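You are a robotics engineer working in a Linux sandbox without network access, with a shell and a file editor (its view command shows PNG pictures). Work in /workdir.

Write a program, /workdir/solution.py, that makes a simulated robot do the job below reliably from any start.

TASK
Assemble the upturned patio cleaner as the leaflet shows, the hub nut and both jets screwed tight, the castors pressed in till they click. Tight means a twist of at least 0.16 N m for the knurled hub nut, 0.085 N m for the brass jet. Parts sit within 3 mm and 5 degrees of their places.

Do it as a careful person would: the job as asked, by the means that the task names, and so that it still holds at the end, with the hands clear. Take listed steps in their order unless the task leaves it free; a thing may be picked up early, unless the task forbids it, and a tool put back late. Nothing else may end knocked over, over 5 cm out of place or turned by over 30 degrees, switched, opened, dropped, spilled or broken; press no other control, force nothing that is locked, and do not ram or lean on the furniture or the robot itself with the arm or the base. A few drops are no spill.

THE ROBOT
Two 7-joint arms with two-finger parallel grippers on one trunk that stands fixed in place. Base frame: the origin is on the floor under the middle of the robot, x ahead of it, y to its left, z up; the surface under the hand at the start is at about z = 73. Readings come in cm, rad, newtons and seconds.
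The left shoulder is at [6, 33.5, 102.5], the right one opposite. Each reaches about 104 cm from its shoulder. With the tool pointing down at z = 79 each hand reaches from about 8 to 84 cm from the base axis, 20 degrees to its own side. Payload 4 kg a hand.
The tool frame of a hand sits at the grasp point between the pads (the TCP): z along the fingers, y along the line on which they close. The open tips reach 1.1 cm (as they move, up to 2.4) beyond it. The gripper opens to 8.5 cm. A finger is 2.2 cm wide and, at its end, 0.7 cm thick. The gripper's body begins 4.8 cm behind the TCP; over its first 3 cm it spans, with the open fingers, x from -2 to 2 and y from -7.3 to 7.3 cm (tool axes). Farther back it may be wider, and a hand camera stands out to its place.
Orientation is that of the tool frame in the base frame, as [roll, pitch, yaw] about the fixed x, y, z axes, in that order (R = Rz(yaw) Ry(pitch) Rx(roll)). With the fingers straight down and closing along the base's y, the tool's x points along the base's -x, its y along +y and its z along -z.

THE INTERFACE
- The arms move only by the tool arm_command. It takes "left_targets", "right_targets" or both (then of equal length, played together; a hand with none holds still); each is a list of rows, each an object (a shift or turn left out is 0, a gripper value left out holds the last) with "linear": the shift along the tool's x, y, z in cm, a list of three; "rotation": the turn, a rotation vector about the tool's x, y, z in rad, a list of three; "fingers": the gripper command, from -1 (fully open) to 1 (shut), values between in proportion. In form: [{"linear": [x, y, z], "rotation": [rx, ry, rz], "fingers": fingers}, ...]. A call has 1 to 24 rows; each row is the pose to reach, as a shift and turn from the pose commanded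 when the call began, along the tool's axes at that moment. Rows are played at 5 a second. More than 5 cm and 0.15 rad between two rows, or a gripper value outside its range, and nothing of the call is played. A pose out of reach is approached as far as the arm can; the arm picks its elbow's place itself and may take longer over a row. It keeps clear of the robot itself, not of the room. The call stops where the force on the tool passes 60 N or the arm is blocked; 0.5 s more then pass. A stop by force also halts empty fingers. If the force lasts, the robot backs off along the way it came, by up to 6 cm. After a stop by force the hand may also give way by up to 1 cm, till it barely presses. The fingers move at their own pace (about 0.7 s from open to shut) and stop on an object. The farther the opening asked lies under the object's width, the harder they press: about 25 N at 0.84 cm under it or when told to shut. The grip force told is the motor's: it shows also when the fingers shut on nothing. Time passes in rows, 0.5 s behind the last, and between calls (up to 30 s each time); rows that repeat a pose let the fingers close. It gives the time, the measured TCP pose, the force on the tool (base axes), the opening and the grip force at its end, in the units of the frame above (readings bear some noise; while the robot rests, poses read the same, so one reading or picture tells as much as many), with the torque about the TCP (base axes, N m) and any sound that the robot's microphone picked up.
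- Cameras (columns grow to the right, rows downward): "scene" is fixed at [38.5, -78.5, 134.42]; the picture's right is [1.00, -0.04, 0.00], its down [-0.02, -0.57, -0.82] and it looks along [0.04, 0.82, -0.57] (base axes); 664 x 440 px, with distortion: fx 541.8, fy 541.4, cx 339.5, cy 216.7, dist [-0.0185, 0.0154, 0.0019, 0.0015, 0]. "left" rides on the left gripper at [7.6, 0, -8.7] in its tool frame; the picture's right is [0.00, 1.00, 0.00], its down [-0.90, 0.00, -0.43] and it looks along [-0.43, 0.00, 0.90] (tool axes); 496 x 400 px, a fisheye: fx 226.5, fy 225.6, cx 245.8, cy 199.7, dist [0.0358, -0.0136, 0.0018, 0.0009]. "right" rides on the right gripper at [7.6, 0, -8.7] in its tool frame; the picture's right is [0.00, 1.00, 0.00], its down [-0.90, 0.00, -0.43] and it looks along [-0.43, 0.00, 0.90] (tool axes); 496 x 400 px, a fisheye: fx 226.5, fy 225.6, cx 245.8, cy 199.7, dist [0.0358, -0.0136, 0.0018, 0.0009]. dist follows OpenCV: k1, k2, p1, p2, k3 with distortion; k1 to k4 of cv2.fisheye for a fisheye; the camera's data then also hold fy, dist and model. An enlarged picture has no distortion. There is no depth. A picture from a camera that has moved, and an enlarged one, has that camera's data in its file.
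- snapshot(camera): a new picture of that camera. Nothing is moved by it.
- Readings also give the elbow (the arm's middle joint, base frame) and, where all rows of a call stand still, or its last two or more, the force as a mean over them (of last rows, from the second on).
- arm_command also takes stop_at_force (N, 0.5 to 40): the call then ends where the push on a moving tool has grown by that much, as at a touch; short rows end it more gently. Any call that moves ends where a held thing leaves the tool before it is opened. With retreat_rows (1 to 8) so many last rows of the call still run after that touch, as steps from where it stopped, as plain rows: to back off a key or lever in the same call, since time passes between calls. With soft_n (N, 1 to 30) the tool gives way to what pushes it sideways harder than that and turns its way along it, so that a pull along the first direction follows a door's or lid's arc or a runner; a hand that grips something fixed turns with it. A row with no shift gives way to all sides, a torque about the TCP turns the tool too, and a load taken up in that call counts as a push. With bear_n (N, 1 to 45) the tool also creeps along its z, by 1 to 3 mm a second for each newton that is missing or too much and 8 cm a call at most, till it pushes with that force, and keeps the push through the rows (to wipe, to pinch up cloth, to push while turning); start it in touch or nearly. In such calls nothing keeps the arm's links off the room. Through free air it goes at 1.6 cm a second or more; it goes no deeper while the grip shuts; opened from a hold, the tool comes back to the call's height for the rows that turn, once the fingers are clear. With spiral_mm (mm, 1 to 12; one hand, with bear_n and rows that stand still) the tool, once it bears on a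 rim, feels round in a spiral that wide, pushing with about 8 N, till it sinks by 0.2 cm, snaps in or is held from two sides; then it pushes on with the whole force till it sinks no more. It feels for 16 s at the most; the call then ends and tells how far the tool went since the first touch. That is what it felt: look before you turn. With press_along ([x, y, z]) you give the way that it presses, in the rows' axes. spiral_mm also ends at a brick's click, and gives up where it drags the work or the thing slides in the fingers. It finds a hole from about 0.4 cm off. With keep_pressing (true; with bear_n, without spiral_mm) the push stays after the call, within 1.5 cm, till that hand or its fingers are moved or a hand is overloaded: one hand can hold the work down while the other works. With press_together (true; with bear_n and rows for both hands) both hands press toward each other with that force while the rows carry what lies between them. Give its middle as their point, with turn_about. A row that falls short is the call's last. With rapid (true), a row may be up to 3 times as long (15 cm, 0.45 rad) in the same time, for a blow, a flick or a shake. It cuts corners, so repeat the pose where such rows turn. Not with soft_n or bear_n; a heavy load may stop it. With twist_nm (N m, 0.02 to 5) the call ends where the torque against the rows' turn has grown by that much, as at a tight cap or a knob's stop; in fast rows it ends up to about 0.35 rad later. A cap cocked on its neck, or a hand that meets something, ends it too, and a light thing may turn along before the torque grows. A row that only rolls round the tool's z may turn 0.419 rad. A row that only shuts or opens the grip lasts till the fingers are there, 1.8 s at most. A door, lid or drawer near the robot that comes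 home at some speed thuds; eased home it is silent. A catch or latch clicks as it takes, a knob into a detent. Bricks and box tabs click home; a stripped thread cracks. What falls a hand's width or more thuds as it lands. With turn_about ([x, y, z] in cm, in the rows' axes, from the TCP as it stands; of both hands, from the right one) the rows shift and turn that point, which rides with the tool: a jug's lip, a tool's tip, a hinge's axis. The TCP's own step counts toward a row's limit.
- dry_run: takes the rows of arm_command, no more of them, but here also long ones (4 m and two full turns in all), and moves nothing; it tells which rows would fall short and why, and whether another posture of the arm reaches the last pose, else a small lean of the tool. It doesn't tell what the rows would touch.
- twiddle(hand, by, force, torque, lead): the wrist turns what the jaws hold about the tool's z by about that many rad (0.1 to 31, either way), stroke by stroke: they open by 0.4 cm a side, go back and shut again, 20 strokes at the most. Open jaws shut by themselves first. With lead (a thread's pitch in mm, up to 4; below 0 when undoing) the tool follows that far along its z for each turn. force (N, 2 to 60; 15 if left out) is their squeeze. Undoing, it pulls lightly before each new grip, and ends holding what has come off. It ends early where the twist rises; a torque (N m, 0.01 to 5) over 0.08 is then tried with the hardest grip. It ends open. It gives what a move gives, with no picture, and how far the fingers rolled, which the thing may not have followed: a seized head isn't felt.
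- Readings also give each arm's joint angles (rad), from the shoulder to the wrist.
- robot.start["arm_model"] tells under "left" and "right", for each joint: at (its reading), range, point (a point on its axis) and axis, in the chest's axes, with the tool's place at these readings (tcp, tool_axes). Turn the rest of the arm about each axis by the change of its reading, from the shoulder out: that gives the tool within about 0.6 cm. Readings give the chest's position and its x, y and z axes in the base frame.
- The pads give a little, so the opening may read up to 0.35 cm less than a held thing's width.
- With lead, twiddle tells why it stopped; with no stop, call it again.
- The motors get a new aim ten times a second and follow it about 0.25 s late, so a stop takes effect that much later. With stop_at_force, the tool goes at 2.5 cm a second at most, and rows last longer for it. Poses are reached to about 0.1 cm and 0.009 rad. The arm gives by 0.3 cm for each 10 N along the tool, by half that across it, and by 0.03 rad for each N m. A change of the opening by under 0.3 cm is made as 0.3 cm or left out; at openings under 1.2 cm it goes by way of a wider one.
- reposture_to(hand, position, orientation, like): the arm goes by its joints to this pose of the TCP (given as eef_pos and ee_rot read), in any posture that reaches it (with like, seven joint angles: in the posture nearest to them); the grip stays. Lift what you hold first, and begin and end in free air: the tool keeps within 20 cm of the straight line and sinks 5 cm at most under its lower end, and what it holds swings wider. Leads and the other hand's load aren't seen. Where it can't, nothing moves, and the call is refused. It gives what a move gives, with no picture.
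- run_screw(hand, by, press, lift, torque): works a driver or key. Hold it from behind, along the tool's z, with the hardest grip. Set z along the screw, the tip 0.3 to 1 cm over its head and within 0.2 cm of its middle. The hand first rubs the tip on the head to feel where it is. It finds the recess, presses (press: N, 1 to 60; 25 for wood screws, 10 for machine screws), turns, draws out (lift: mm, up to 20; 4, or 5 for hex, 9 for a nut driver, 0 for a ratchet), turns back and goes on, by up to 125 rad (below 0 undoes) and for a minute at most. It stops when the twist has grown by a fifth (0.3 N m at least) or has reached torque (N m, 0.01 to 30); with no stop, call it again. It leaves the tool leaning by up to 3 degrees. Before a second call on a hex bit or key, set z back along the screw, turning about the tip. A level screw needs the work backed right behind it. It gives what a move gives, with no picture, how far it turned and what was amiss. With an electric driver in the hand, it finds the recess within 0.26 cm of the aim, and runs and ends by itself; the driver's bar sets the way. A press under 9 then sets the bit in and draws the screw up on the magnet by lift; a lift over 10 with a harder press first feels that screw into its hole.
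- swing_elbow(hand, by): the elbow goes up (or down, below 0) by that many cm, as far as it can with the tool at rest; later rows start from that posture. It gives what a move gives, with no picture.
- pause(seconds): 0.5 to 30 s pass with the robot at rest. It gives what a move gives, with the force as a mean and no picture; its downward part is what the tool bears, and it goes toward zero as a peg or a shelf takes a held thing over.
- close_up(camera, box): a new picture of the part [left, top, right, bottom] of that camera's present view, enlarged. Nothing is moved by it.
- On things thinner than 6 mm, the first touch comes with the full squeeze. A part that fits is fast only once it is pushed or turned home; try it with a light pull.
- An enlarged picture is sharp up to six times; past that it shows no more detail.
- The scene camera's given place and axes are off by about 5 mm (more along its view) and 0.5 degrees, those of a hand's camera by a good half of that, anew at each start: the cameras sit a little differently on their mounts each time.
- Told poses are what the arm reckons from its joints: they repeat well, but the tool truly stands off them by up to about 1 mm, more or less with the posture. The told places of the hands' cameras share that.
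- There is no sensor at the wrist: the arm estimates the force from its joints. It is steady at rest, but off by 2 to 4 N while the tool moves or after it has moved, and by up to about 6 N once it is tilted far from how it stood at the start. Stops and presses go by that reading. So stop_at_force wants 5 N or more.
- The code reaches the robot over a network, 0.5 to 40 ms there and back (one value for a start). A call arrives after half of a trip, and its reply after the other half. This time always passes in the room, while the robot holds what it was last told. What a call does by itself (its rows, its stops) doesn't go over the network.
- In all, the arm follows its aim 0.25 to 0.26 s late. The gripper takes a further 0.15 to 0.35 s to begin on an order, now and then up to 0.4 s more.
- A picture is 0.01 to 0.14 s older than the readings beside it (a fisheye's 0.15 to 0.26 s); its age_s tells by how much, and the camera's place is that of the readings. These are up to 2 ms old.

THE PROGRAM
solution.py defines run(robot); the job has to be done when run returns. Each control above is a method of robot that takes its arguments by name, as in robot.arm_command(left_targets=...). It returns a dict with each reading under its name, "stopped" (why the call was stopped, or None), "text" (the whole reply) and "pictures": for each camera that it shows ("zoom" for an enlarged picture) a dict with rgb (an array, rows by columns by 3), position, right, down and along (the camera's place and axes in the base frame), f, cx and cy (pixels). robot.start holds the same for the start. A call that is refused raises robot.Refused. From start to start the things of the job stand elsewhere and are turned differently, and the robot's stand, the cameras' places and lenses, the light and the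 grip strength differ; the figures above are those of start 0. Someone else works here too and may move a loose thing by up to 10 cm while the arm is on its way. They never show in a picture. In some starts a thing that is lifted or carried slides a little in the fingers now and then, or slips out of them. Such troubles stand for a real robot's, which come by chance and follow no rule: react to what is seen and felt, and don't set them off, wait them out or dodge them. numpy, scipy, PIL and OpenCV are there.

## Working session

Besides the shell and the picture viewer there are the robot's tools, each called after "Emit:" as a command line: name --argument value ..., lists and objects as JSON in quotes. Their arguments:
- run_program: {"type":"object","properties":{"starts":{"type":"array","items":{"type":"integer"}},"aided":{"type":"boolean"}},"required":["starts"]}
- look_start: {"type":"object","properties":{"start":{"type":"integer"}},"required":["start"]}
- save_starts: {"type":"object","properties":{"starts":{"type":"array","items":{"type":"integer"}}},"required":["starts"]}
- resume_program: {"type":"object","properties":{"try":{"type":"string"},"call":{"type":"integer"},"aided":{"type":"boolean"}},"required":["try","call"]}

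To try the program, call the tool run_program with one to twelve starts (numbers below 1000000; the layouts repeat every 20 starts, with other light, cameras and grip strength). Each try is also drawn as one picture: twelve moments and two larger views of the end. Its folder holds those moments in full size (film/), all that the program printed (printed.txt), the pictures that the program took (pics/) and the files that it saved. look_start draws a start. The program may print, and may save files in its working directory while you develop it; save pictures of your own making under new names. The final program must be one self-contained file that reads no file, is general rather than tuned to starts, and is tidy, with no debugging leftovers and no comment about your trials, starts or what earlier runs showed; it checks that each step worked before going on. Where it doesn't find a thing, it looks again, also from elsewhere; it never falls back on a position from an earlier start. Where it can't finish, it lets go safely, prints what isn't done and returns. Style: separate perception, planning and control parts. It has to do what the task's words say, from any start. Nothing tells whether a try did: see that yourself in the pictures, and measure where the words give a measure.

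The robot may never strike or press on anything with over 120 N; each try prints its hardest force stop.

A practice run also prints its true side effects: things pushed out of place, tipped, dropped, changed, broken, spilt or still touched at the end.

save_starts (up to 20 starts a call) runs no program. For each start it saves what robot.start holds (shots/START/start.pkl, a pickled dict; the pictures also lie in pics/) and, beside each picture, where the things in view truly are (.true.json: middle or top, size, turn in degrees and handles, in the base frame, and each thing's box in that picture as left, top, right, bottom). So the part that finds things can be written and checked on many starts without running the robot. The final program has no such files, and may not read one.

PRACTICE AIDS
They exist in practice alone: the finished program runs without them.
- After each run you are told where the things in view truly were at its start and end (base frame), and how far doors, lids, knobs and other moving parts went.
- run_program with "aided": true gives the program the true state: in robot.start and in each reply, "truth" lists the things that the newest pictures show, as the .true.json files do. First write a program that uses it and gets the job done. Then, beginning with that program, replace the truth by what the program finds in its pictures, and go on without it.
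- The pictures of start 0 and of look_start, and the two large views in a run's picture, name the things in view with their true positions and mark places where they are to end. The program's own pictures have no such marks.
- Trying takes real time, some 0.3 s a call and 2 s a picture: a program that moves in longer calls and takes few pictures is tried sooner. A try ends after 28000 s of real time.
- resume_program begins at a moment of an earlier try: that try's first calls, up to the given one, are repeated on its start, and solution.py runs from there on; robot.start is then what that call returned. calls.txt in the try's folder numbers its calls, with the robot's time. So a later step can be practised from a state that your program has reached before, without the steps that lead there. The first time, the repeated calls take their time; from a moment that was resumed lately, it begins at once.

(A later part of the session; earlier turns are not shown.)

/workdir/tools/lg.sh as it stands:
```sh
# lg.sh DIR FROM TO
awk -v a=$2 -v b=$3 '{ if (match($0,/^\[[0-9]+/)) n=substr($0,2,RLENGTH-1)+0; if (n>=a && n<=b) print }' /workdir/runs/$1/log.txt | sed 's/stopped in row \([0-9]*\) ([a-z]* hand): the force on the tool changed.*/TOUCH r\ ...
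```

```bash
cd /workdir && cat src/g_planning.py
```

```text
HOVER = 9.5
CLOSE_LOOK = 3.0
PAD_CLEARANCE = 0.09
WRIST = 31.0
DEAD_END = 12.0
SLIDE_LENGTHS = (0.5, 0.8, 1.05, 1.3, 1.8, 3.2)
EYE = (7.6, 0.0, -8.7)
LEANING_TILTS = (0.0, -0.25, 0.25, -0.5, 0.5)
HINGE_TILT = 0.6
TURNING_TILTS = (0.0, -0.3, 0.3, -0.61, 0.61, -0.785, 0.785, -0.96, 0.96)


@dataclasses.dataclass(eq=False)
class Goal:
    """A pose to leave a part in: on a seat, or on the table if there is none."""

    pose: np.ndarray
    seat: Seat = None
    cost: float = 0.0


@dataclasses.dataclass(eq=False)
class Grasp:
    """The tool's pose in a part's frame, the part's width there, and how much wider the fingers open.

    A part with a hinge, a frame in its own, swings on the pads about that frame's y till it is the other way up.
    """

    tool: np.ndarray
    width: float
    cost: float = 0.0
    spare: float = 1.4
    hinge: np.ndarray = None

    def swung(self, share=1.0):
        """The tool's pose in the part's frame after this share of the swing."""
        if self.hinge is None:
            return self.tool
        return self.hinge @ turn(y=share * (HINGE_TILT - math.pi)) @ inverse(self.hinge) @ self.tool


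@dataclasses.dataclass(eq=False)
class Move:
    arm: object
    part: Thing
    grasp: Grasp
    goal: Goal
    cost: float


@dataclasses.dataclass(eq=False)
class Slide(Move):
    """A move along the ground: the fingers go a level approach, pinch or push the part, and go a level stroke.

    Without an approach they press on its top instead.
    """

    approach: np.ndarray
    stroke: np.ndarray

    @property
    def pressing(self):
        return not self.approach.any()


def trailing_yaw(deck):
    """The castors' yaw in the deck's frame: along the bar, wheels to the right as in the leaflet."""
    return 0.0 if deck.pose[1, 0] > 0 else math.pi


def seat_goals(bench, seats):
    goals = []
    for seat in seats:
        for index, yaw in enumerate(yaws(2 if seat.kind is BAR else 24)):
            pose = bench.home(seat) @ turn(z=trailing_yaw(bench.deck)) @ yaw
            goals.append(Goal(pose, seat, 0.3 if seat.kind is CASTOR and index else 0.0))
    return goals


def deepest(axes, offsets, width, floors):
    """For pads shifted across the tool by each offset: how far their tips may reach along it.

    axes is the tool's frame in the part's; floors lists poses of the part, each with a height to stay above.
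    """
    depths = np.full(len(offsets), np.inf)
    for pose, floor in floors:
        across, closing, along, height = (pose @ axes)[2]
        room = height + across * offsets - abs(across) * PAD_HALF_WIDTH - abs(closing) * (width / 2 + 1.0) - floor
        depths = np.minimum(depths, room / max(-along, 0.01))
    return depths


def pad_place(grip, axes, floors):
    """Where across and along the fingers the pads cover most of a grip's faces, and how well."""
    offsets = span(-1.0, 1.0, 0.05)
    places = np.c_[offsets, 0 * offsets, np.minimum(deepest(axes, offsets, grip.width, floors), 1.6)]
    half_x, half_z = grip.patch
    faces = apply(inverse(axes) @ grip.place, grid(np.linspace(-half_x, half_x, 5), [0.0],
                                                   np.linspace(-half_z, half_z, 5)))
    inside = np.minimum(PAD_HALF_WIDTH - abs(faces[:, 0] - places[:, :1]), places[:, 2:] - faces[:, 2])
    cover = np.clip(inside + 0.1, 0, 0.7).mean(1) / 0.7 - 0.03 * abs(offsets)
    return places[cover.argmax()], cover.max()


def firm_grasps(part, goal, floors):
    """The ways to hold a part by its kind's grips, as it lies and in the goal's attitude."""
    turning = likeness(part.pose, goal) < 0.9
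    for grip, side in itertools.product(part.kind.grips, (1, -1)):
        across = side * (part.pose @ grip.place)[:3, 1]
        if max(abs(across[2]), abs((goal @ grip.place)[2, 1])) > (0.4 if len(part.kind.grips) == 1 else 0.15):
            continue
        down = unit(across * across[2] - UP)
        upright = frame(apply(part.pose, grip.place[:3, 3]), np.c_[np.cross(across, down), across, down])
        for tilt in TURNING_TILTS if turning else LEANING_TILTS:
            axes = inverse(part.pose) @ upright @ turn(y=tilt)
            if (goal @ axes)[2, 2] < -0.5:
                place, cover = pad_place(grip, axes, floors)
                if cover > 0.15:
                    yield Grasp(axes @ shift(*place) @ shift(z=-tip_depth(grip.width)), grip.width,
                                2 * (1 - cover) + 2 * (not turning) * tilt ** 2)


def makeshift_grasps(part, goal, floors, least_hold=0.3):
    """The ways to pinch a part between any two opposite spots, good for carrying it to a better place."""
    cloud = part.kind.shape.cloud
    cloud = cloud[::len(cloud) // 2500 + 1]
    for yaw, tilt in itertools.product(np.arange(12) * math.pi / 12, (0.0, -0.3, 0.3, -0.6, 0.6)):
        axes = inverse(part.pose) @ pointing_down(part.middle, yaw) @ turn(y=tilt)
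        if (goal @ axes)[2, 2] > -0.5:
            continue
        x, y, z = apply(inverse(axes), cloud).T
        offsets = span(max(x.min() - 0.6, -4.2), min(x.max() + 0.6, 4.2), max(0.3, np.ptp(x) / 20))
        for offset, depth in zip(offsets, np.minimum(deepest(axes, offsets, 3.0, floors), z.min() + 3.3)):
            inside = np.minimum(PAD_HALF_WIDTH - abs(x - offset), depth - z)
            between = np.flatnonzero(inside > -0.25)
            if len(between) < 10:
                continue
            low, high = y[between].min(), y[between].max()
            touches = [between[abs(y[between] - side) < 0.05] for side in (low, high)]
            hold = min(np.percentile(inside[touch], 60) for touch in touches)
            skew = math.dist(*((x[touch].mean(), z[touch].mean()) for touch in touches)) / (high - low + 0.01)
            if hold > least_hold and skew < 0.3 and 0.7 < high - low < 6.2:
                tool = axes @ shift(offset, (low + high) / 2, depth - tip_depth(high - low))
                cost = 0.8 + 2 * max(0.7 - hold, 0) + 3 * skew + 0.1 * abs(offset) + tilt ** 2
                yield from (Grasp(tool @ side, high - low, cost) for side in yaws(2))


def hinged_grasps(floors):
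    """The ways to hold an upturned bar by one boss, with the hand leaning away from the rest of it."""
    for grip, side in itertools.product(BOSS_GRIPS, yaws(2)):
        axes = grip.place @ turn(y=-HINGE_TILT) @ side
        place, cover = pad_place(grip, axes, floors)
        if cover > 0.15:
            yield Grasp(axes @ shift(*place) @ shift(z=-tip_depth(grip.width)), grip.width, 1 - cover, hinge=grip.place)


def pinches(part, ground):
    """The ways to pinch a part where there is little room, if only with the pads' edges."""
    for grasp in makeshift_grasps(part, part.pose, [(part.pose, ground + PAD_CLEARANCE)], least_hold=0.0):
        yield dataclasses.replace(grasp, spare=0.7)


def presses(part):
    """The ways to set the shut fingers on a part's top, as grasps of no width."""
    cloud = apply(part.pose, part.kind.shape.cloud)
    top = cloud[cloud[:, 2] > cloud[:, 2].max() - 0.12]
    for spot in top[np.unique(np.round(top[:, :2] / 0.7), axis=0, return_index=True)[1]][:24]:
        for yaw, offset in itertools.product(np.arange(16) * math.pi / 8, (0.0, -0.8, 0.8)):
            tool = pointing_down(spot + tip_depth(0.0) * UP, yaw) @ shift(offset)
            cost = 0.3 * abs(offset) + min(0.3 * part.away(tool[:3, 3]), 1.0)
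            yield Grasp(inverse(part.pose) @ tool, 0.0, cost, spare=0.0)


def pushes(part, ground, ahead):
    """The ways to set the shut fingers, or one open finger, at a part's back, leaning to reach under things."""
    back = ((apply(part.pose, part.kind.shape.cloud) - part.middle) @ ahead).min()
    for (gap, tilt), side in itertools.product(((0.0, 0.0), (0.0, 0.3), (OPEN, 0.45), (OPEN, 0.6)), yaws(2)):
        tool = pointing_down((*part.middle[:2], ground), heading(ahead)) @ turn(y=-tilt) @ side
        tool = tool @ turn(z=QUARTER * (gap > 0))
        tips = grid((-PAD_HALF_WIDTH, PAD_HALF_WIDTH), (-gap / 2, gap / 2), [tip_depth(gap)]) @ tool[:3, :3].T
        height = 0.2 + 0.7 * math.sin(tilt) * (gap > 0)
        step = (back - np.sort(tips @ ahead)[1 if gap else -1]) * ahead + (height - tips[:, 2].min()) * UP
        yield Grasp(inverse(part.pose) @ shift(*step) @ tool, gap, 1.0 + tilt, spare=0.0)


def grasps(part, ground, goal):
    """The ways to hold a part that keep the pads clear where it lies and at the goal."""
    floors = [(part.pose, ground + PAD_CLEARANCE), (goal.pose, TABLE + PAD_CLEARANCE)]
    if goal.seat:
        return list(firm_grasps(part, goal.pose, [*floors, (np.eye(4), part.kind.keep_off)]))
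    if part.kind is BAR and likeness(part.pose, goal.pose) < -0.5:
        return list(hinged_grasps(floors[:1]))
    return [*firm_grasps(part, goal.pose, floors), *makeshift_grasps(part, goal.pose, floors)]


def tipped(kind, pose, angle):
    """A part's pose on the table after it is tipped toward its nearest rest by up to this angle."""
    rest = max(kind.rests, key=lambda rest: likeness(rest, pose))
    spin = rotation_vector(swing(pose[:3, :3] @ rest[2, :3], UP))
    middle = shift(*apply(pose, kind.middle))
    pose = middle @ turn(*unit(spin) * min(angle, np.linalg.norm(spin))) @ inverse(middle) @ pose
    return raised(pose, TABLE - Thing(kind, pose).bottom)


def fallen(kind, pose):
    """The part as it will lie when it is let go in this pose."""
    nearly = 0.5 < max(likeness(rest, pose) for rest in kind.rests) < 0.98
    return Thing(kind, tipped(kind, pose, math.pi) if nearly else pose)


def descent(pose, tool, hinge):
    """The tool's poses on the way down to a part's pose on the table.

    A hanging bar is lowered in an arc about its far end, which is drawn along a little so that it can't jam.
    """
    if hinge is None:
        return [raised(pose @ tool, height) for height in (HOVER, 1.5)]
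    pivot = shift(*(pose @ hinge)[:3, 3])
    along = unit((pose - pivot)[:3, 3] * (1, 1, 0))
    return [shift(*BAR_SWING * (1.2 * (1 - math.cos(angle)) * along + 0.97 * math.sin(angle) * UP)) @ pivot
            @ turn(*min(angle, 1.3) * np.cross(along, UP)) @ inverse(pivot) @ pose @ tool
            for angle in span(0.09, QUARTER, 0.25)[::-1]]


def resting_poses(part):
    """The poses to lay a part down in: usual ones or half way there, or tipped that way, or else as it lies."""
    kind = part.kind
    best = max(likeness(rest, part.pose) for rest in kind.rests)
    poses = [rest for rest in kind.rests if likeness(rest, part.pose) > best - 1e-6]
    if best < -0.5 and kind is not BAR:
        poses = [fall for fall in kind.falls if abs(likeness(fall, part.pose)) < 0.3]
    if poses:
        yield all_round(poses[0], 12)
    for angle in (0.7, 0.0) if best < 0.9 else ():
        yield all_round(shift(*-part.middle[:2], -TABLE) @ tipped(kind, part.pose, angle), 12)


class Relief:
    """Heights over the table of what a hand has to keep off."""

    def __init__(self, things, clutter, spared=()):
        self.points = np.vstack([np.zeros((0, 3)), *(apply(thing.pose, thing.kind.shape.cloud) for thing in things)])
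        heights = np.zeros(MAP_SIZE, np.float32)
        np.maximum.at(heights, map_cells(self.points), (self.points[:, 2] - TABLE).astype(np.float32))
        self.everything = cv2.dilate(np.maximum(heights, clutter), disc(1.0 / MAP_CELL))
        for point, radius in spared:
            cv2.circle(heights, tuple(int(cell) for cell in map_cells(point))[::-1], round(radius / MAP_CELL), 0.0, -1)
        self.bare = heights
        self.tight = cv2.dilate(heights, disc(0.2 / MAP_CELL))
        self.roomy = cv2.dilate(heights, disc(0.8 / MAP_CELL))
        self.clutter = cv2.dilate(clutter, disc(0.4 / MAP_CELL))

    def undersides(self):
        """How far down things reach toward the table or the deck's floor; zero where there are none."""
        points = self.points[self.points[:, 2] > TABLE + DECK_FLOOR + 0.1]
        heights = np.full(MAP_SIZE, 99.0, np.float32)
        np.minimum.at(heights, map_cells(points), (points[:, 2] - TABLE).astype(np.float32))
        return heights * (heights < 99.0)

    def covers(self, part):
        """Whether something hangs over a part, so that it can't be lifted."""
        points = apply(part.pose, part.kind.shape.cloud)
        return self.undersides[map_cells(points)].max() > points[:, 2].max() - TABLE - 0.1

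    def cost(self, points, ducking=False):
        """Infinite if these points are in or, unless ducking, under something, else more the less room they have."""
        cells, heights = map_cells(points), points[:, 2] - TABLE
        if ducking:
            heights = np.where(heights < self.undersides[cells], np.inf, heights)
        tight, roomy, clutter = ((layer[cells] - heights).max()
                                 for layer in (self.bare if ducking else self.tight, self.roomy, self.clutter))
        return math.inf if tight > -0.02 else 1.5 * min(max(roomy, 0), 1) + 2.0 * min(max(clutter, 0), 4)

    def room(self):
        """The level distances from all that stands higher than the deck's floor."""
        free = np.maximum(self.tight, self.clutter) < DECK_FLOOR + 0.1
        return cv2.distanceTransform(free.astype(np.uint8), cv2.DIST_L2, 5) * MAP_CELL

    def blocking(self, starts, ends):
        """How far something stands up into each of these lines of sight."""
        points = starts + span(0.05, 0.6, 0.025)[:, None, None] * (ends - starts)
        return np.clip((self.tight[map_cells(points)] + TABLE - points[..., 2]).max(0), 0, 2)

    def headroom(self, points):
        return (points[..., 2] - TABLE - self.everything[map_cells(points)]).min()


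def spread(poses, points):
    """The points as carried by each of the poses."""
    return points @ poses[:, :3, :3].transpose(0, 2, 1) + poses[:, None, :3, 3]


def in_line(tools, pose):
    """Which of the tool poses lie about straight above or below this one."""
    cosines = ((tools[:, :3, :3] * pose[:3, :3]).sum((1, 2)) - 1) / 2
    return (np.hypot(*(tools[:, :2, 3] - pose[:2, 3]).T) < 1.5) & (cosines > math.cos(0.14))


class Planner:
    """Chooses arms, grasps and ways for one state of the bench."""

    def __init__(self, bench, without=None, seats=()):
        self.bench = bench
        self.relief = Relief([thing for thing in bench.things if thing is not without], bench.clutter,
                             [(bench.home(seat)[:3, 3], 1.3 if seat.kind is JET else 2.35) for seat in seats])
        self.placings = {}

    def costs(self, arm, tools, widths, spare=0.0):
        """The cost of coming straight down to each of these tool poses; infinite where that can't be done."""
        tools = np.array(tools)
        costs = np.array([self.relief.cost(apply(tool, hand_points(round(width, 1), round(width + spare, 1))))
                          for tool, width in zip(tools, np.broadcast_to(widths, len(tools)))])
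        wrists = tools[:, :3, 3] - WRIST * tools[:, :3, 2]
        costs[(wrists[:, 0] < 18) | (arm.sign * wrists[:, 1] < -36)] = np.inf
        free = np.flatnonzero(np.isfinite(costs))
        if len(free):
            above = shift(z=HOVER) @ tools[free]
            joints, margin = arm.kinematics.solve(above)
            margin = np.minimum(margin, arm.kinematics.solve(tools[free], joints)[1])
            eyes, tips = spread(tools[free], np.array([EYE, (0.0, 0.0, 1.8)])).swapaxes(0, 1)
            steepness = np.arccos(unit(eyes + HOVER * UP - tools[free, :3, 3])[:, 2])
            mishaps = sum(in_line(tools[free], pose) for pose in arm.mishaps)
            costs[free] += (np.where(margin < 0.12, np.inf, 3 * np.maximum(0.5 - margin, 0))
                            + 0.5 * (1 + tools[free, 2, 2]) + 0.6 * np.maximum(steepness - 0.6, 0)
                            + 0.04 * abs(joints - arm.joints).sum(1) - 0.5 * in_line(tools[free], arm.pose)
                            + 0.01 * np.maximum(-arm.sign * wrists[free, 1], 0) + 1.0 * mishaps
                            + self.relief.blocking(tips, eyes + CLOSE_LOOK * UP))
        return costs

    def arc_costs(self, arm, ways):
        """The cost of following each of these rows of tool poses."""
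        joints, margin = None, np.inf
        for poses in ways.swapaxes(0, 1):
            joints, reached = arm.kinematics.solve(poses, joints)
            margin = np.minimum(margin, reached)
        headroom = np.array([self.relief.headroom(spread(way[:-1], hand_points(2.0))) for way in ways])
        return np.where((margin > 0.15) & (headroom > 0.5), 3 * np.maximum(0.5 - margin, 0), np.inf)

    def placing(self, arm, grasp, goals):
        """The best goal for a part held in this grasp, and its cost."""
        tool = grasp.swung()
        key = (arm.side, (tool.round(2) + 0.0).tobytes(), id(goals))
        if key not in self.placings:
            tools = [raised(goal.pose @ tool, goal.seat.slack if goal.seat else 0.0) for goal in goals]
            costs = self.costs(arm, tools, grasp.width, 1.0) + [goal.cost for goal in goals]
            if grasp.hinge is not None:
                costs += self.arc_costs(arm, np.array([descent(goal.pose, tool, grasp.hinge) for goal in goals]))
            self.placings[key] = (goals[costs.argmin()], costs.min(), goals)
        return self.placings[key][:2]

    def transfer(self, arms, part, goals):
        """The cheapest way to take a part to one of the goals in one go, or None."""
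        if self.relief.covers(part):
            return None
        ground = part.bottom + 0.15 if self.bench.is_aloft(part) else self.bench.ground(part.middle)
        for height in (0.0, 0.5):
            move = self.cheapest(arms, part, grasps(part, ground + height, goals[0]), goals)
            if move:
                return move
        return None

    def cheapest(self, arms, part, options, goals):
        """The cheapest move with one of these grasps, or None."""
        moves = []
        for arm, (spare, extra) in itertools.product(arms if options else (), ((1.4, 0.0), (0.7, 0.7))):
            if any(move.cost < 1.5 + extra for move in moves if move.arm is arm):
                continue
            costs = self.costs(arm, [part.pose @ grasp.tool for grasp in options],
                               [grasp.width for grasp in options], spare)
            costs += [grasp.cost + extra + 0.2 * arm.parked for grasp in options]
            for index in np.argsort(costs)[:6]:
                if np.isfinite(costs[index]):
                    goal, cost = self.placing(arm, options[index], goals)
                    grasp = dataclasses.replace(options[index], spare=spare)
                    moves.append(Move(arm, part, grasp, goal, costs[index] + cost))
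        return min((move for move in moves if np.isfinite(move.cost)), key=lambda move: move.cost, default=None)

    def free_places(self, kind, poses, near):
        """Rounds of places on the table for a part, one in each of these poses, the roomiest and nearest first."""
        room = cv2.distanceTransform((self.relief.everything == 0).astype(np.uint8), cv2.DIST_L2, 5) * MAP_CELL
        spots = grid(span(26, 64, 1.0), span(-32, 36, 1.0), [TABLE])
        outline = kind.shape.cloud[::len(kind.shape.cloud) // 150]
        rooms = np.array([room[map_cells(spots[:, None] + apply(pose, outline))].min(1) for pose in poses])
        worths = np.where(rooms > 0.5, np.minimum(rooms, 4.0) - 0.05 * np.linalg.norm(spots - near, axis=1), -np.inf)
        for _ in range(5):
            best = spots[worths.argmax(1)]
            yield [shift(*spot) @ pose for spot, pose, worth in zip(best, poses, worths.max(1)) if worth > -np.inf]
            worths[np.linalg.norm(spots - best[:, None], axis=2) < 10] = -np.inf

    def detour(self, arms, part, goals):
        """The cheapest way to put a part where it can better be taken to the goals from, with its choice of stops."""
        for poses in () if self.relief.covers(part) else resting_poses(part):
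            stops, move = [], None
            for places in self.free_places(part.kind, poses, part.middle):
                onward = [self.transfer(arms, fallen(part.kind, pose), goals) for pose in places]
                stops = stops + [Goal(pose, cost=move.cost if move else DEAD_END) for pose, move in zip(places, onward)]
                move = self.transfer(arms, part, stops) if stops else None
                if move and move.cost < 8.0:
                    break
            if move:
                return move, stops
        return None, []

    def slides(self, arms, part, options, approach, strokes):
        """The ways to slide a part, with the fingers set down in the best of these grasps, but an approach away."""
        def fingers(grasp):
            gaps = round(grasp.width, 1), round(grasp.width + grasp.spare, 1)
            return apply(part.pose @ grasp.tool, hand_points(*gaps))

        back = inverse(part.pose) @ shift(*-approach) @ part.pose
        options = [dataclasses.replace(grasp, tool=back @ grasp.tool) for grasp in options]
        ducking = approach.any()
        ranks = [grasp.cost + self.relief.cost(fingers(grasp) + approach, ducking) for grasp in options]
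        options = [options[index] for index in np.argsort(ranks)[:60] if np.isfinite(ranks[index])]
        for arm in arms if options else ():
            costs = [grasp.cost for grasp in options] + self.costs(
                arm, [part.pose @ grasp.tool for grasp in options], [grasp.width for grasp in options], options[0].spare)
            for index, stroke in itertools.product(np.argsort(costs)[:min(8, np.isfinite(costs).sum())], strokes):
                sweep = sum(self.relief.cost(fingers(options[index]) + approach + share * stroke, ducking)
                            for share in (0.0, 0.35, 0.7, 1.0))
                yield Slide(arm, part, options[index], Goal(shift(*stroke) @ part.pose), costs[index] + 0.2 * sweep,
                            approach, stroke)

    def free(self, arms, part):
        """The best way to slide a part that can't be taken toward the open, or None."""
        cloud = apply(part.pose, part.kind.shape.cloud[::len(part.kind.shape.cloud) // 150])

        def gain(stroke):
            rooms = self.relief.room[map_cells(cloud + np.multiply.outer((0.0, 0.5, 1.0), stroke[None]))]
            return np.where(rooms > 0, np.sqrt(rooms), -4.0).mean(1) @ (-3, 1, 2)

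        rays = [[stroke for stroke in np.outer(SLIDE_LENGTHS, level(index * math.pi / 8)) if gain(stroke) > 0.3]
                for index in range(16)]
        ground = self.bench.ground(part.middle)
        holds = list(pinches(part, ground))
        moves = list(self.slides(arms, part, presses(part), np.zeros(3), sum(rays, [])))
        for strokes in filter(None, rays):
            ahead = unit(strokes[0])
            moves += self.slides(arms, part, holds, -ahead, [stroke for stroke in strokes if stroke @ ahead > 1])
            for run_up in (0.4, 1.2):
                moves += self.slides(arms, part, pushes(part, ground, ahead), run_up * ahead, strokes)
        for move in moves:
            move.cost -= (0.7 if move.pressing else 2.0) * gain(move.stroke)
        return min((move for move in moves if np.isfinite(move.cost)), key=lambda move: move.cost, default=None)

    def route(self, arm, target):
        """How far to rise before crossing to a pose, and the postures to cross through; None if out of reach."""
        points, best = arm.bulk, None
        for height in (0.0, 12.0, 17.0, 22.0, 28.0):
            rises = [max(0.0, TABLE + height - apply(pose, points)[:, 2].min()) for pose in (arm.pose, target)]
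            start, start_margin = arm.kinematics.solve([raised(arm.pose, rises[0])], arm.joints)
            end, end_margin = arm.kinematics.solve([raised(target, rises[1])])
            if start_margin[0] < -0.3 or end_margin[0] < 0:
                continue
            way = arm.kinematics.forward(np.linspace(start[0], end[0], 30))[0]
            headroom = self.relief.headroom(spread(way, points))
            ends = min(self.relief.headroom(apply(pose, points)) for pose in (arm.pose, target))
            if best is None or headroom > best[0] + 0.5:
                steps = max(1, math.ceil((abs(end - start)[0] / (0.7, 0.7, 0.7, 0.7, 0.7, 0.7, 1.7)).max()))
                best = headroom, rises, np.linspace(start[0], end[0], steps + 1)[1:]
            if headroom > min(2.0, ends - 0.3):
                break
        return best and best[1:]
```

```bash
cd /workdir && cat src/h_control.py; cat dev/drop.py
```

```text
# ======================================================================================
# Control
# ======================================================================================

class Setback(Exception):
    """A step didn't go as planned. If the bench may have changed, it has to be looked over again."""

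    def __init__(self, reason, changed=True):
        super().__init__(reason)
        self.changed = changed


class Refusal(Setback):
    """The robot refused a call, and nothing moved."""


class Slip(Setback):
    """A part left the fingers."""


class Missing(Setback):
    """A seat is empty."""


class Link:
    """The robot's controls, its newest readings and the clicks heard."""

    def __init__(self, robot):
        self.robot = robot
        self.readings = robot.start
        self.still = False
        self.clicks = 0

    def call(self, control, **arguments):
        try:
            reply = getattr(self.robot, control)(**arguments)
        except self.robot.Refused as refusal:
            raise Refusal(f"{control} was refused: {refusal}", changed=False) from refusal
        if control != "close_up":
            self.readings, self.still = reply, control == "pause"
        self.clicks += any("heard" in line and ("snap" in line or "click" in line)
                           for line in reply["text"].splitlines())
        return reply


@dataclasses.dataclass(eq=False)
class Load:
    kind: Kind
    grasp: Grasp
    origin: np.ndarray

    @property
    def bulk(self):
        """Points on it in the tool's frame, wherever it may swing to."""
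        shares = (0.0,) if self.grasp.hinge is None else span(0, 1, 0.25)
        return np.vstack([apply(inverse(self.grasp.swung(share)), self.kind.shape.cloud[::7]) for share in shares])


class Arm:
    """One arm with its gripper and camera."""

    def __init__(self, link, side):
        start = link.readings
        self.link, self.side, self.sign = link, side, 1 if side == "left" else -1
        chest = frame(start["chest position"], Rotation.from_matrix(np.transpose(start["chest axes"])).as_matrix())
        self.kinematics = Kinematics(start["arm_model"][side], chest)
        self.lens = start["pictures"][side]
        self.camera = inverse(self.pose) @ camera_pose(self.lens)
        self.gains = white_balance(self.lens["rgb"])
        self.mount, self.mount_match = np.eye(4), 0.0
        self.load = None
        self.parked = False
        self.mishaps = []

    def reading(self, name):
        return self.link.readings[f"{self.side}_{name}"]

    @property
    def pose(self):
        return frame(self.reading("eef_pos"), Rotation.from_euler("xyz", self.reading("ee_rot")).as_matrix())

    @property
    def joints(self):
        return np.array(self.reading("joint angles"))

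    @property
    def gap(self):
        return self.reading("finger_gap")

    @property
    def held(self):
        """The part in the fingers, where it is believed to be."""
        return Thing(self.load.kind, self.pose @ inverse(self.load.grasp.tool))

    @property
    def bulk(self):
        """Points on the hand and its load, in the tool's frame."""
        return np.vstack([hand_points(round(self.gap, 1)), *([self.load.bulk] if self.load else [])])

    def move(self, control, **arguments):
        """Make a call that moves this arm, and notice if its load is gone."""
        reply = self.link.call(control, **arguments)
        self.parked = False
        if self.load and self.gap < self.load.grasp.width - 0.7:
            name, self.load = self.load.kind.name, None
            raise Slip(f"the {name} left the fingers")
        return reply

    def play(self, rows, **options):
        return self.move("arm_command", **{f"{self.side}_targets": rows}, **options)

    def line(self, target, step=2.5, touch=None):
        """Go straight to a pose; tells whether a touch of that many newtons, or anything else, stopped it."""
        options = {"stop_at_force": touch} if touch else {}
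        for _ in range(8):
            way = inverse(self.pose) @ target
            linear, spin = way[:3, 3], rotation_vector(way)
            count = max(1, math.ceil(max(np.linalg.norm(linear) / step, np.linalg.norm(spin) / 0.12)))
            rows = [{"linear": (linear * share).tolist(), "rotation": (spin * share).tolist()}
                    for share in np.arange(1, min(count, 23) + 1) / count]
            if self.play(rows + rows[-1:], **options)["stopped"]:
                return True
            if count <= 23:
                break
        return False

    def reach(self, target, step=2.5, touch=12.0):
        """Go straight to a pose through what should be free air."""
        for _ in range(2):
            if self.line(target, step, touch):
                raise Setback(f"the {self.side} hand was stopped: {self.link.readings['stopped']}")
            if distance(self.pose, target) < 0.25:
                break
        if distance(self.pose, target) > 0.6:
            raise Setback(f"the {self.side} hand fell short", changed=False)

    def touch_down(self, target, step, touch):
        """Feel the way to a pose; tells whether it was nearly reached. A stop has to repeat to be believed."""
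        for _ in range(2):
            if not self.line(target, step, touch):
                return True
            if distance(self.pose, target) < 0.35:
                self.line(raised(self.pose, 0.1))
                return True
        return False

    def rise(self, height):
        if height > 0.05:
            self.line(raised(self.pose, height), 2.0)

    def cross(self, rises, postures, target):
        """Follow a planned route: up, through the postures, and down to the pose."""
        self.rise(rises[0])
        poses = [*self.kinematics.forward(postures)[0][:-1], raised(target, rises[1])]
        for pose, joints in zip(poses, postures):
            self.reposture(pose, joints)
        if rises[1] > 0:
            self.reach(target)

    def reposture(self, pose, joints, splits=2):
        """Go to a pose by the joints, in shorter steps if the robot finds no way."""
        try:
            reply = self.move("reposture_to", hand=self.side, position=pose[:3, 3].tolist(), like=joints.tolist(),
                              orientation=Rotation.from_matrix(pose[:3, :3]).as_euler("xyz").tolist())
        except Refusal:
            if not splits:
                raise
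            half_way = (self.joints + joints) / 2
            self.reposture(self.kinematics.forward(half_way[None])[0][0], half_way, splits - 1)
            self.reposture(pose, joints, splits - 1)
            return
        if reply["stopped"]:
            raise Setback(f"the {self.side} arm was stopped: {reply['stopped']}")

    def set_gap(self, gap):
        if gap > self.gap + 0.3:
            self.load = None
        if abs(gap - self.gap) > 0.2:
            self.play([{"fingers": float(np.clip(1 - 2 * gap / OPEN, -1, 1))}] * 2)

    def bear(self, force, rows, spiral=None, way=(0.0, 0.0, 0.0)):
        """Push straight down with this force while going a level way, or after feeling round for a hole."""
        options = {"spiral_mm": spiral} if spiral else {}
        shares = np.clip(np.linspace(-0.25, 1.1, rows), 0, 1)
        return self.play([{"linear": (share * self.pose[:3, :3].T @ way).tolist()} for share in shares], bear_n=force,
                         press_along=(-self.pose[2, :3]).tolist(), **options)

    def twiddle(self, angle, twist):
        """Screw what is between the fingers by up to this angle; tells whether the twist was reached."""
        self.load = None
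        reply = self.move("twiddle", hand=self.side, by=angle, torque=twist, lead=math.copysign(THREAD_LEAD_MM, angle))
        return "rose to the torque" in (reply["stopped"] or "")

    def look(self, point, radius):
        """An enlarged picture of what lies within a radius of a point."""
        if not self.link.still:
            self.link.call("pause", seconds=0.5)
        local = apply(inverse(self.pose @ self.camera @ self.mount), point)
        middle = (self.lens["cx"], self.lens["cy"]) + self.lens["f"] * unit(local[:2]) * math.acos(unit(local)[2])
        size = np.array(self.lens["rgb"].shape[1::-1])
        half = np.clip(self.lens["f"] * math.atan2(radius, np.linalg.norm(local)), 30.0, size.min() / 2 - 1)
        middle = np.clip(middle, half, size - half)
        box = [int(value) for value in (*(middle - half), *(middle + half))]
        picture = self.link.call("close_up", camera=self.side, box=box)["pictures"]["zoom"]
        return View(picture, self.mount, [apply(self.pose, corners) for corners in hand_corners(self.gap)], self.gains)

    def calibrate(self):
        """Find how the camera sits on the hand from pictures of the open fingers."""
        views = [self.look(apply(self.pose, (0, side * 4.6, 0.3)), 2.6) for side in (-1, 1)]
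        for view in views:
            view.pose = view.pose @ inverse(self.mount)
            view.clear[3:-3, 3:-3] = 1
        mount, score = find_mount(views, self.pose)
        if score > self.mount_match:
            self.mount, self.mount_match = mount, score

_ins = Job.insert
_dropped = []
def _insert(job, arm, seats):
    kind = arm.load.kind
    n = sum(s.kind is kind for s in job.done)
    rng = _J.setdefault('rng', np.random.default_rng(int(abs(job.bench.deck.pose[0, 3]) * 1000)))
    if (kind, n) in _dropped: return _ins(job, arm, seats)
    _dropped.append((kind, n))
    b = job.bench; o = arm.load.origin[:3, 3]; d = b.home(seats[rng.integers(len(seats))])[:3, 3]
    mode = rng.choice(['lift', 'way', 'way', 'seat'])
    if mode == 'lift': p = o
    elif mode == 'seat': p = d + level(rng.uniform(0, 7)) * rng.uniform(0, 4)
    else: p = o + (d - o) * rng.uniform(0.2, .9)
    T = arm.pose.copy(); T[:2, 3] = p[:2]
    try:
        if mode != 'lift': job.travel(arm, T @ turn(y=rng.uniform(-.2, .2), z=rng.uniform(-.3, .3)))
    except Setback: pass
    _say('DROP', kind.name, mode, arm.held.middle)
    arm.set_gap(arm.gap + 2); job.link.call('pause', seconds=3.0)
    _J['said'] = ('Setback: drop',)
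    raise Slip('drop')
Job.insert = _insert
```

```bash
cd /workdir && ls runs | tail -8; cat dev/hooks.py | head -130; grep -n "Setback\|DROP\|slide\|SLIDE" runs/035_start86/log.txt | cut -c1-220 | head -40
```

```text
034_start78
034_start79
035_start82
035_start83
035_start85
035_start86
035_start87
035_start89


# ---- development hooks ----
import time as _time, pickle as _pickle, builtins as _b, os as _os
np.set_printoptions(suppress=True, precision=2, linewidth=200)
_J = {}
_log = open('log.txt', 'w')
def _say(*a):
    j = _J.get('job'); _b.print(f"[{_J.get('n',0)} {j.link.readings['clock'] if j else 0:.0f}s c{_time.process_time()-_J.setdefault('t0',_time.process_time()):.0f}]", *a, file=_log, flush=True)
def print(*a):
    _say('***', *a)
    if 'Fitted' not in a[0] and _J.get('said') != a: _b.print(f"[{_J.get('n',0)}]", *a)
    _J['said'] = a
def _wrap(owner, name, after):
    f = getattr(owner, name) if owner is not None else globals()[name]
    def g(*a, **k):
        r = f(*a, **k); after(r, *a, **k); return r
    if owner is None: globals()[name] = g
    else: setattr(owner, name, g)
def _draw(tag, view, shape, pose, screens=()):
    im = np.ascontiguousarray(view.rgb[:, :, ::-1]).copy()
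    p, _ = visible_edges(shape, pose, view, 0.1, screens)
    for u in view.project(apply(pose, p)) if len(p) else (): cv2.circle(im, (int(round(u[0])), int(round(u[1]))), 1, (0, 255, 255), -1)
    cv2.putText(im, f"{_J.get('n',0)} {tag}", (3, 14), 0, .5, (255, 0, 255), 1)
    cv2.imwrite(f"v{_J.get('n',0):04d}_{tag.split()[0]}.jpg", im, [1, 80])
def _init(r, job, robot): _J['job'] = job
_wrap(Job, '__init__', _init)
_T = {}
def _truth(r):
    j = _J.get('job')
    for t in r.get('truth') or ():
        p = t.get('centre'); n = t['name']
        if p is None or not any(w in n for w in ('deck', 'bearing', 'collar', 'spray', 'hub nut', 'castor', 'brass jet')): continue
        if j and any(a.load and np.linalg.norm(a.held.middle - p) < 2.5 for a in j.arms): continue
        L = _T.setdefault(n, []); p = np.array(p)
        if not any(np.linalg.norm(p - q) < 0.35 for q in L):
            L.append(p)
            if _J.get('n', 0) > 66: _say('   TRUE', n, p, t.get('yaw'), 'tilt', t.get('tilt'))
def _call(r, link, control, **k):
    _J['n'] = _J.get('n', 0) + 1
    _truth(r)
    extra = [l for l in r['text'].split('\n') if not l.startswith(('left_', 'right_', 'clock', 'chest')) and 'joints allow' not in l and l.strip()]
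    side = k.get('hand') or ('left' if 'left_targets' in k else 'right')
    if control == 'twiddle' or 'bear_n' in k or (control != 'close_up' and (r.get('stopped') or any('heard' in l for l in extra))):
        _say('  ', control, {a: b for a, b in k.items() if a in ('bear_n', 'spiral_mm', 'stop_at_force', 'by')}, r[side + '_eef_pos'], 'F', r[side + '_wrist_force'], 'gap', r[side + '_finger_gap'], ' | '.join(extra)[:330])
_wrap(Link, 'call', _call)
def _update(r, b, wide, close, wanted):
    _say('survey', r, 'votes', round(b.key_votes, 2), *[f"\n      {t.kind.name} {t.middle[0]:.1f},{t.middle[1]:.1f},{t.middle[2]:.1f} {math.degrees(heading(t.pose[:3,0])):.0f} lean {math.degrees(lean(t.pose)):.0f} s{t.score:.2f}" for t in b.things if t.score != 1])
    _pickle.dump(dict(things=[(t.kind.name, t.pose, t.score) for t in b.things], clutter=b.clutter.astype(np.float16), mounts={a.side: a.mount for a in _J['job'].arms}), open(f"bench{_J['n']}.pkl", 'wb'))
_wrap(Bench, 'update', _update)
_wrap(Arm, 'calibrate', lambda r, a: _say('mount', a.side, difference(a.mount, np.eye(4))[:3], round(a.mount_match, 2)))
def _tilt(T): return f"tilt {math.degrees(math.acos(min(1, -T[2,2]))):.0f}{'u' if T[2,0]>0 else 'd'} camyaw {math.degrees(heading(T[:3,0])):.0f}"
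def _choose(r, job, seats):
    m = r[0]; _say('CHOOSE', m.part.kind.name, m.part.middle, m.arm.side, f'cost {m.cost:.2f} w{m.grasp.width:.2f} grasp {m.grasp.cost:.2f} spare {m.grasp.spare}', 'pick', _tilt(m.part.pose @ m.grasp.tool), 'place', _tilt(m.goal.pose @ m.grasp.swung()), m.goal.pose[:3, 3], 'seat' if m.goal.seat else f'SLIDE {m.approach} {m.stroke}' if isinstance(m, Slide) else 'STOPOVER')
_wrap(Job, 'choose', _choose)
_last = {}
def _look(r, arm, *a, **k): _last['view'] = r
_wrap(Arm, 'look', _look)
_lap = Job.look_at_part
def _look_at_part(job, arm, part, afresh):
    before = part.pose.copy()
    try: _lap(job, arm, part, afresh)
    finally:
        _say(' part', part.kind.name, f's{part.score:.2f} lean {math.degrees(lean(part.pose)):.0f}', part.middle, difference(part.pose @ shift(*part.kind.middle), before @ shift(*part.kind.middle))); _draw('part ' + part.kind.name, _last['view'], part.kind.shape, part.pose)
Job.look_at_part = _look_at_part
def _held(r, kind, expected, tool, view):
    d = difference(inverse(tool) @ r.pose @ shift(*kind.middle), inverse(tool) @ expected @ shift(*kind.middle))
    _say(' held', f's{r.score:.2f}', d, 'gap', [a.gap for a in _J['job'].arms if a.load]); _draw(f'held {r.score:.2f}', view, kind.shape, r.pose)
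_wrap(None, 'find_held', _held)
def _near(r, shape, expected, pivot, view, screens, reach):
    _say(' seat', f's{r[1]:.2f}', difference(r[0] @ shift(*pivot), expected @ shift(*pivot)), f'deckz {r[0][2,3]:.2f}', _J.get('deck', '')); _draw(f'seat {r[1]:.2f}', view, shape, r[0], screens)
_wrap(None, 'find_near', _near)
_fd = Bench.follow_deck
def _follow(b, view, screens):
    before = b.deck.pose.copy(); r = _fd(b, view, screens)
    _J['deck'] = f'| deck s{b.deck.score:.2f} {difference(b.deck.pose, before)[[0,1,2,5]]} play {math.degrees(b.bar_play):.1f}'
    if b.deck.score < 0.5: _draw(f'deck {b.deck.score:.2f}', view, Shape(BOWL, *b.assembly().solids), b.deck.pose, screens); _say(_J['deck'])
    return r
Bench.follow_deck = _follow
def _seated(r, seat, home, yaw, view, screens):
    st = inverse(home) @ r.pose
    _say(' stance', seat.kind.name, st[:3, 3], f'lean {lean(st):.3f} yaw {math.degrees(heading(st[:3,0])):.0f} s{r.score:.2f}'); _draw('stance', view, seat.kind.shape, r.pose, screens)
_wrap(None, 'find_seated', _seated)
_lg = Job.let_go
def _let_go(job, arm):
    if arm.load:
        for seat, p in job.bench.fitted.items():
            if seat not in job.done: _say(' release', p[:3, 3], 'F', arm.reading('wrist_force'))
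    _lg(job, arm)
Job.let_go = _let_go
_SEATS = [s for st in STEPS for s in st]
_KINDS = {k.name: k for k in (DECK, RACK, BEARING, COLLAR, BAR, NUT, JET, CASTOR)}
def _dump(job):
    b = job.bench; ix = _SEATS.index
    if b.deck is None: return
    _pickle.dump(dict(things=[(t.kind.name, t.pose, float(t.score)) for t in [b.deck, *b.rack, *b.loose]], clutter=b.clutter[::2, ::2].astype(np.float16),
        mounts={a.side: a.mount for a in job.arms}, parked={a.side: a.parked for a in job.arms}, fitted={ix(s): p for s, p in b.fitted.items()}, done=[ix(s) for s in job.done],
        votes=b.key_votes, play=b.bar_play, start=_J.get('start')), open(f"state{_J['n']}.pkl", 'wb'))
def _restore(job, d):
    b = job.bench; b.clutter = d['clutter'].astype(np.float32).repeat(2, 0).repeat(2, 1); b.key_votes = d['votes']; b.first_clutter = b.clutter; b.bar_play = d['play']
    for name, pose, score in d['things']:
        t = Thing(_KINDS[name], pose, score)
        if t.kind is DECK: b.deck = t
        elif t.kind is RACK: b.rack = [t]
        else: b.loose.append(t)
    b.fitted = {_SEATS[i]: p for i, p in d['fitted'].items()}; job.done = {_SEATS[i] for i in d['done']}; job.stale = False; job.seen = set(b.fitted); job.clicks_before = {s: 0 for s in b.fitted}; job.surveys = 1
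    for a in job.arms: a.mount, a.mount_match, a.parked = d['mounts'][a.side], 1.0, d['parked'][a.side]
_adv = Job.advance
def _advance(job, step):
    _dump(job); return _adv(job, step)
Job.advance = _advance
_wb = white_balance
def white_balance(rgb): return _wb(rgb) if rgb.shape[2] else np.ones(3, np.float32)
def _keep_start(r, job, robot):
    s = dict(robot.start); s.pop('truth', None)
    for a in job.arms: a.gains = s.setdefault('gains' + a.side, a.gains)
    _say('gains', *[a.gains for a in job.arms])
    s['pictures'] = {k: {**p, 'rgb': np.zeros((*p['rgb'].shape[:2], 0), np.uint8)} for k, p in s['pictures'].items()}
    _J['start'] = s
_wrap(Job, '__init__', _keep_start)
_lc = Link.call
def _link_call(link, control, **k):
    try: return _lc(link, control, **k)
    except Setback:
        if control == 'reposture_to': _say('  REFUSED', np.array(k['position']), np.array(k['orientation']), 'like', np.array(k.get('like', 0)), 'from', link.readings[k['hand'] + '_joint angles'], link.readings[k['hand'] + '_eef_pos'])
        raise
Link.call = _link_call
23:[81 102s c46] DROP ball bearing way [52.76 14.63 83.2 ]
26:[83 107s c46] *** Setback: drop
60:[198 254s c98] DROP blue collar seat [50.75  5.81 82.95]
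62:[200 259s c98] *** Setback: drop
80:[268 333s c143] CHOOSE blue collar [50.69  5.66 73.66] right cost -0.71 w0.00 grasp 1.00 spare 0.0 pick tilt 0u camyaw -23 place tilt 0u camyaw -23 [53.64  4.44 73.27] SLIDE [ 0.37 -0.15  0.  ] [ 2.96 -1.22  0.  ]
84:[279 352s c148] *** Setback: the right hand was stopped: stopped in row 3 (right hand): the force on the tool changed by as much as was asked; the commanded pose now lies on the row's line, as far along as the tool go
100:[342 392s c188] CHOOSE blue collar [50.69  5.67 73.67] left cost -1.28 w0.00 grasp 1.00 spare 0.0 pick tilt 0u camyaw 45 place tilt 0u camyaw 45 [52.95  7.93 73.28] SLIDE [0.28 0.28 0.  ] [2.26 2.26 0.  ]
108:[357 448s c191] *** Setback: the blue collar lies otherwise than planned for
109:[357 448s c196] CHOOSE blue collar [52.63  7.84 73.67] left cost -4.05 w2.80 grasp 1.08 spare 0.7 pick tilt 0d camyaw 60 place tilt 0d camyaw 60 [52.62  4.64 73.29] SLIDE [ 0.  1. -0.] [-0.  -3.2  0. ]
118:[377 485s c201] *** Setback: the blue collar lies otherwise than planned for
119:[377 485s c203] CHOOSE blue collar [54.54  9.82 73.68] left cost -0.80 w0.00 grasp 1.00 spare 0.0 pick tilt 0u camyaw 68 place tilt 0u camyaw 68 [55.76 12.77 73.29] SLIDE [0.15 0.37 0.  ] [1.22 2.96 0.  ]
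127:[392 513s c206] *** Setback: the blue collar is hidden from the hand's camera
131:[396 516s c207] *** Setback: the blue collar is hidden from the hand's camera
135:[400 520s c208] *** Setback: the blue collar is hidden from the hand's camera
```

```bash
cd /workdir && sh tools/lg.sh 035_start86 195 410 220; ls runs/035_start86 | head -50
```

```text
[198] DROP blue collar seat [50.75 5.81 82.95]
[199] TRUE seal collar [50.7 5.7 73.8] 176.0 tilt 0
[200] *** Setback: drop
[262] seat s0.69 [-0.01 0.01 0.05 -0. 0. 0. ] deckz 72.96 | deck s0.57 [ 0.01 0.06 -0.07 -0. ] play 0.0
[262] seat s0.76 [ 0.03 -0.03 0.11 -0.01 0.01 -0. ] deckz 73.03 | deck s0.57 [ 0.01 0.06 -0.07 -0. ] play 0.0
[262] seat s0.81 [-0.01 0. 0.13 0.01 0. -0. ] deckz 73.05 | deck s0.57 [ 0.01 0.06 -0.07 -0. ] play 0.0
[262] survey True votes 0.36 
 deck 53.0,8.5,75.7 90 lean 0 s0.82 
 castor rack 52.0,-8.1,74.1 -0 lean 0 s0.85 
 spray bar 36.1,16.6,73.6 90 lean 1 s0.77 
 castor 68.3,-0.4,73.9 -24 lean 93 s0.80 
 castor 68.4,-16.7,73.9 21 lean 93 s0.79 
 castor 35.7,-6.1,73.9 -149 lean 94 s0.74 
 castor 37.2,3.2,73.9 85 lean 94 s0.74 
 hub nut 65.5,27.6,73.7 7 lean 0 s0.76 
 brass jet 50.4,-15.6,73.8 -134 lean 90 s0.64 
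 brass jet 40.6,-15.8,73.8 -55 lean 90 s0.57 
 blue collar 50.7,5.7,73.7 -0 lean 0 s0.86
[268] seat s0.82 [ 0.02 -0.01 0.03 0. 0. 0. ] deckz 73.01 | deck s0.72 [-0.04 0.02 0.06 -0. ] play 0.0
[268] stance blue collar [0. 0.01 0.14] lean 0.012 yaw 2 s0.00
[268] CHOOSE blue collar [50.69 5.66 73.66] right cost -0.71 w0.00 grasp 1.00 spare 0.0 pick tilt 0u camyaw -23 place tilt 0u camyaw -23 [53.64 4.44 73.27] SLIDE [ 0.37 -0.15 0. ] [ 2.96 -1.22 0. ]
[273] part blue collar s0.90 lean 0 [50.72 5.69 73.74] [ 0.04 0.03 0.08 0. -0. -0. ]
[277] part blue collar s0.94 lean 0 [50.71 5.71 73.75] [-0.01 0.02 0.01 0. 0. -0. ]
[279] {'sf': 12.0} [51.46, 6.49, 80.27] F [1.0, 0.1, 3.6] gap 3.56 TOUCH r3
[279] *** Setback: the right hand was stopped: TOUCH r3
[342] seat s0.69 [ 0. 0.01 0.03 -0. -0. 0. ] deckz 72.96 | deck s0.75 [-0.01 0.02 -0.01 0. ] play 0.0
[342] seat s0.73 [ 0.01 0.02 0.11 0.01 0. -0. ] deckz 73.04 | deck s0.75 [-0.01 0.02 -0.01 0. ] play 0.0
[342] seat s0.79 [ 0.04 -0.02 0.11 -0.01 0. 0. ] deckz 73.03 | deck s0.75 [-0.01 0.02 -0.01 0. ] play 0.0
[342] survey True votes 0.41 
 deck 53.0,8.5,75.8 90 lean 0 s0.84 
 castor rack 52.0,-8.1,74.1 -0 lean 0 s0.85 
 spray bar 36.1,16.7,73.6 90 lean 0 s0.72 
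 castor 68.4,-16.7,73.9 21 lean 93 s0.77 
 castor 35.6,-6.0,73.9 -150 lean 94 s0.76 
 castor 37.1,3.2,73.9 85 lean 93 s0.75 
 castor 68.2,-0.5,73.9 -24 lean 93 s0.72 
 hub nut 65.5,27.6,73.7 2 lean 0 s0.77 
 brass jet 50.4,-15.5,73.8 -135 lean 90 s0.66 
 brass jet 40.6,-15.7,73.8 -54 lean 90 s0.59 
 blue collar 50.7,5.7,73.7 -0 lean 0 s0.86
[342] CHOOSE blue collar [50.69 5.67 73.67] left cost -1.28 w0.00 grasp 1.00 spare 0.0 pick tilt 0u camyaw 45 place tilt 0u camyaw 45 [52.95 7.93 73.28] SLIDE [0.28 0.28 0. ] [2.26 2.26 0. ]
[346] part blue collar s0.88 lean 0 [50.78 5.72 73.67] [ 0.09 0.06 0. -0. 0. 0. ]
[350] TRUE patio cleaner deck [54.8 10.8 75.9] -90.0 tilt 0
[350] TRUE ball bearing [54.8 10.8 74.8] 62.0 tilt 0
[350] TRUE seal collar [52.7 7.9 73.8] -176.0 tilt 1
[352] CHOOSE blue collar [53.04 7.98 73.67] left cost 1.10 w2.80 grasp 1.07 spare 1.4 pick tilt 0d camyaw 45 place tilt 0u camyaw 45 [53.09 8.58 75.38] seat
[356] | deck s0.36 [1.37 1.66 0.02 0.03] play 0.0
[357] part blue collar s0.91 lean 0 [52.63 7.84 73.67] [-0.42 -0.14 0. -0. -0. 0. ]
[357] *** Setback: the blue collar lies otherwise than planned for
[357] CHOOSE blue collar [52.63 7.84 73.67] left cost -4.05 w2.80 grasp 1.08 spare 0.7 pick tilt 0d camyaw 60 place tilt 0d camyaw 60 [52.62 4.64 73.29] SLIDE [ 0. 1. -0.] [-0. -3.2 0. ]
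[361] part blue collar s0.89 lean 0 [52.64 7.87 73.68] [ 0.01 0.03 0. -0. 0. 0. ]
[365] part blue collar s0.86 lean 1 [52.63 7.88 73.68] [-0.01 0. 0.01 -0. 0. 0. ]
[369] TRUE patio cleaner deck [56.6 13. 75.9] -89.0 tilt 0
[369] TRUE ball bearing [56.6 13. 74.8] 63.0 tilt 0
[369] TRUE seal collar [54.7 10. 73.8] -172.0 tilt 0
[371] CHOOSE blue collar [54.9 10.14 73.68] left cost 1.10 w2.80 grasp 1.07 spare 1.4 pick tilt 0d camyaw 46 place tilt 1u camyaw 45 [54.75 10.76 75.4 ] seat
[376] | deck s0.36 [ 1.46 1.58 0.02 -0.02] play 0.0
[377] part blue collar s0.92 lean 1 [54.54 9.82 73.68] [-0.35 -0.32 0. -0. -0. 0.01]
[377] *** Setback: the blue collar lies otherwise than planned for
[377] CHOOSE blue collar [54.54 9.82 73.68] left cost -0.80 w0.00 grasp 1.00 spare 0.0 pick tilt 0u camyaw 68 place tilt 0u camyaw 68 [55.76 12.77 73.29] SLIDE [0.15 0.37 0. ] [1.22 2.96 0. ]
[381] part blue collar s0.88 lean 1 [54.55 9.8 73.69] [ 0.01 -0.01 0.01 -0. 0. 0. ]
[385] TRUE patio cleaner deck [57.8 15.3 75.9] -90.0 tilt 0
[385] TRUE ball bearing [57.8 15.2 74.8] 62.0 tilt 0
[385] TRUE seal collar [55.7 12.4 73.8] 180.0 tilt 0
[387] CHOOSE blue collar [55.78 12.76 73.69] left cost 1.09 w2.80 grasp 1.07 spare 1.4 pick tilt 0u camyaw 77 place tilt 1u camyaw 76 [56.52 12.79 75.4 ] seat
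[391] | deck s0.22 [0. 0. 0. 0.] play 0.0
[392] part blue collar s0.88 lean 1 [55.78 12.76 73.69] [0. 0. 0. 0. 0. 0.]
[392] *** Setback: the blue collar is hidden from the hand's camera
[392] CHOOSE blue collar [55.78 12.76 73.69] left cost 1.10 w2.80 grasp 1.07 spare 1.4 pick tilt 0u camyaw 92 place tilt 0u camyaw 91 [56.52 12.79 75.4 ] seat
[395] | deck s0.13 [0. 0. 0. 0.] play 0.0
[396] part blue collar s0.88 lean 1 [55.78 12.76 73.69] [0. 0. 0. 0. 0. 0.]
[396] *** Setback: the blue collar is hidden from the hand's camera
[396] CHOOSE blue collar [55.78 12.76 73.69] left cost 1.11 w2.80 grasp 1.07 spare 1.4 pick tilt 0u camyaw 107 place tilt 0u camyaw 106 [56.52 12.79 75.4 ] seat
[399] | deck s0.14 [0. 0. 0. 0.] play 0.0
[400] part blue collar s0.88 lean 1 [55.78 12.76 73.69] [0. 0. 0. 0. 0. 0.]
[400] *** Setback: the blue collar is hidden from the hand's camera
[402] *** Not done: blue collar, spray bar, hub nut, brass jet, brass jet, castor, castor, castor, castor
bench144.pkl
bench262.pkl
bench342.pkl
bench65.pkl
calls.txt
film
film.png
log.txt
pics
printed.txt
solution.py
state144.pkl
state181.pkl
state262.pkl
state342.pkl
state352.pkl
state357.pkl
state371.pkl
state377.pkl
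state387.pkl
state392.pkl
state396.pkl
state65.pkl
v0065_seat.jpg
v0072_part.jpg
v0076_part.jpg
v0144_seat.jpg
v0150_seat.jpg
v0150_stance.jpg
v0155_part.jpg
v0159_part.jpg
v0166_held.jpg
v0168_seat.jpg
v0171_held.jpg
v0173_seat.jpg
v0181_seat.jpg
v0181_stance.jpg
v0189_part.jpg
v0193_part.jpg
v0262_seat.jpg
v0268_seat.jpg
v0268_stance.jpg
v0273_part.jpg
v0277_part.jpg
v0342_seat.jpg
v0346_part.jpg
v0356_deck.jpg
v0357_part.jpg
v0361_part.jpg
v0365_part.jpg
```

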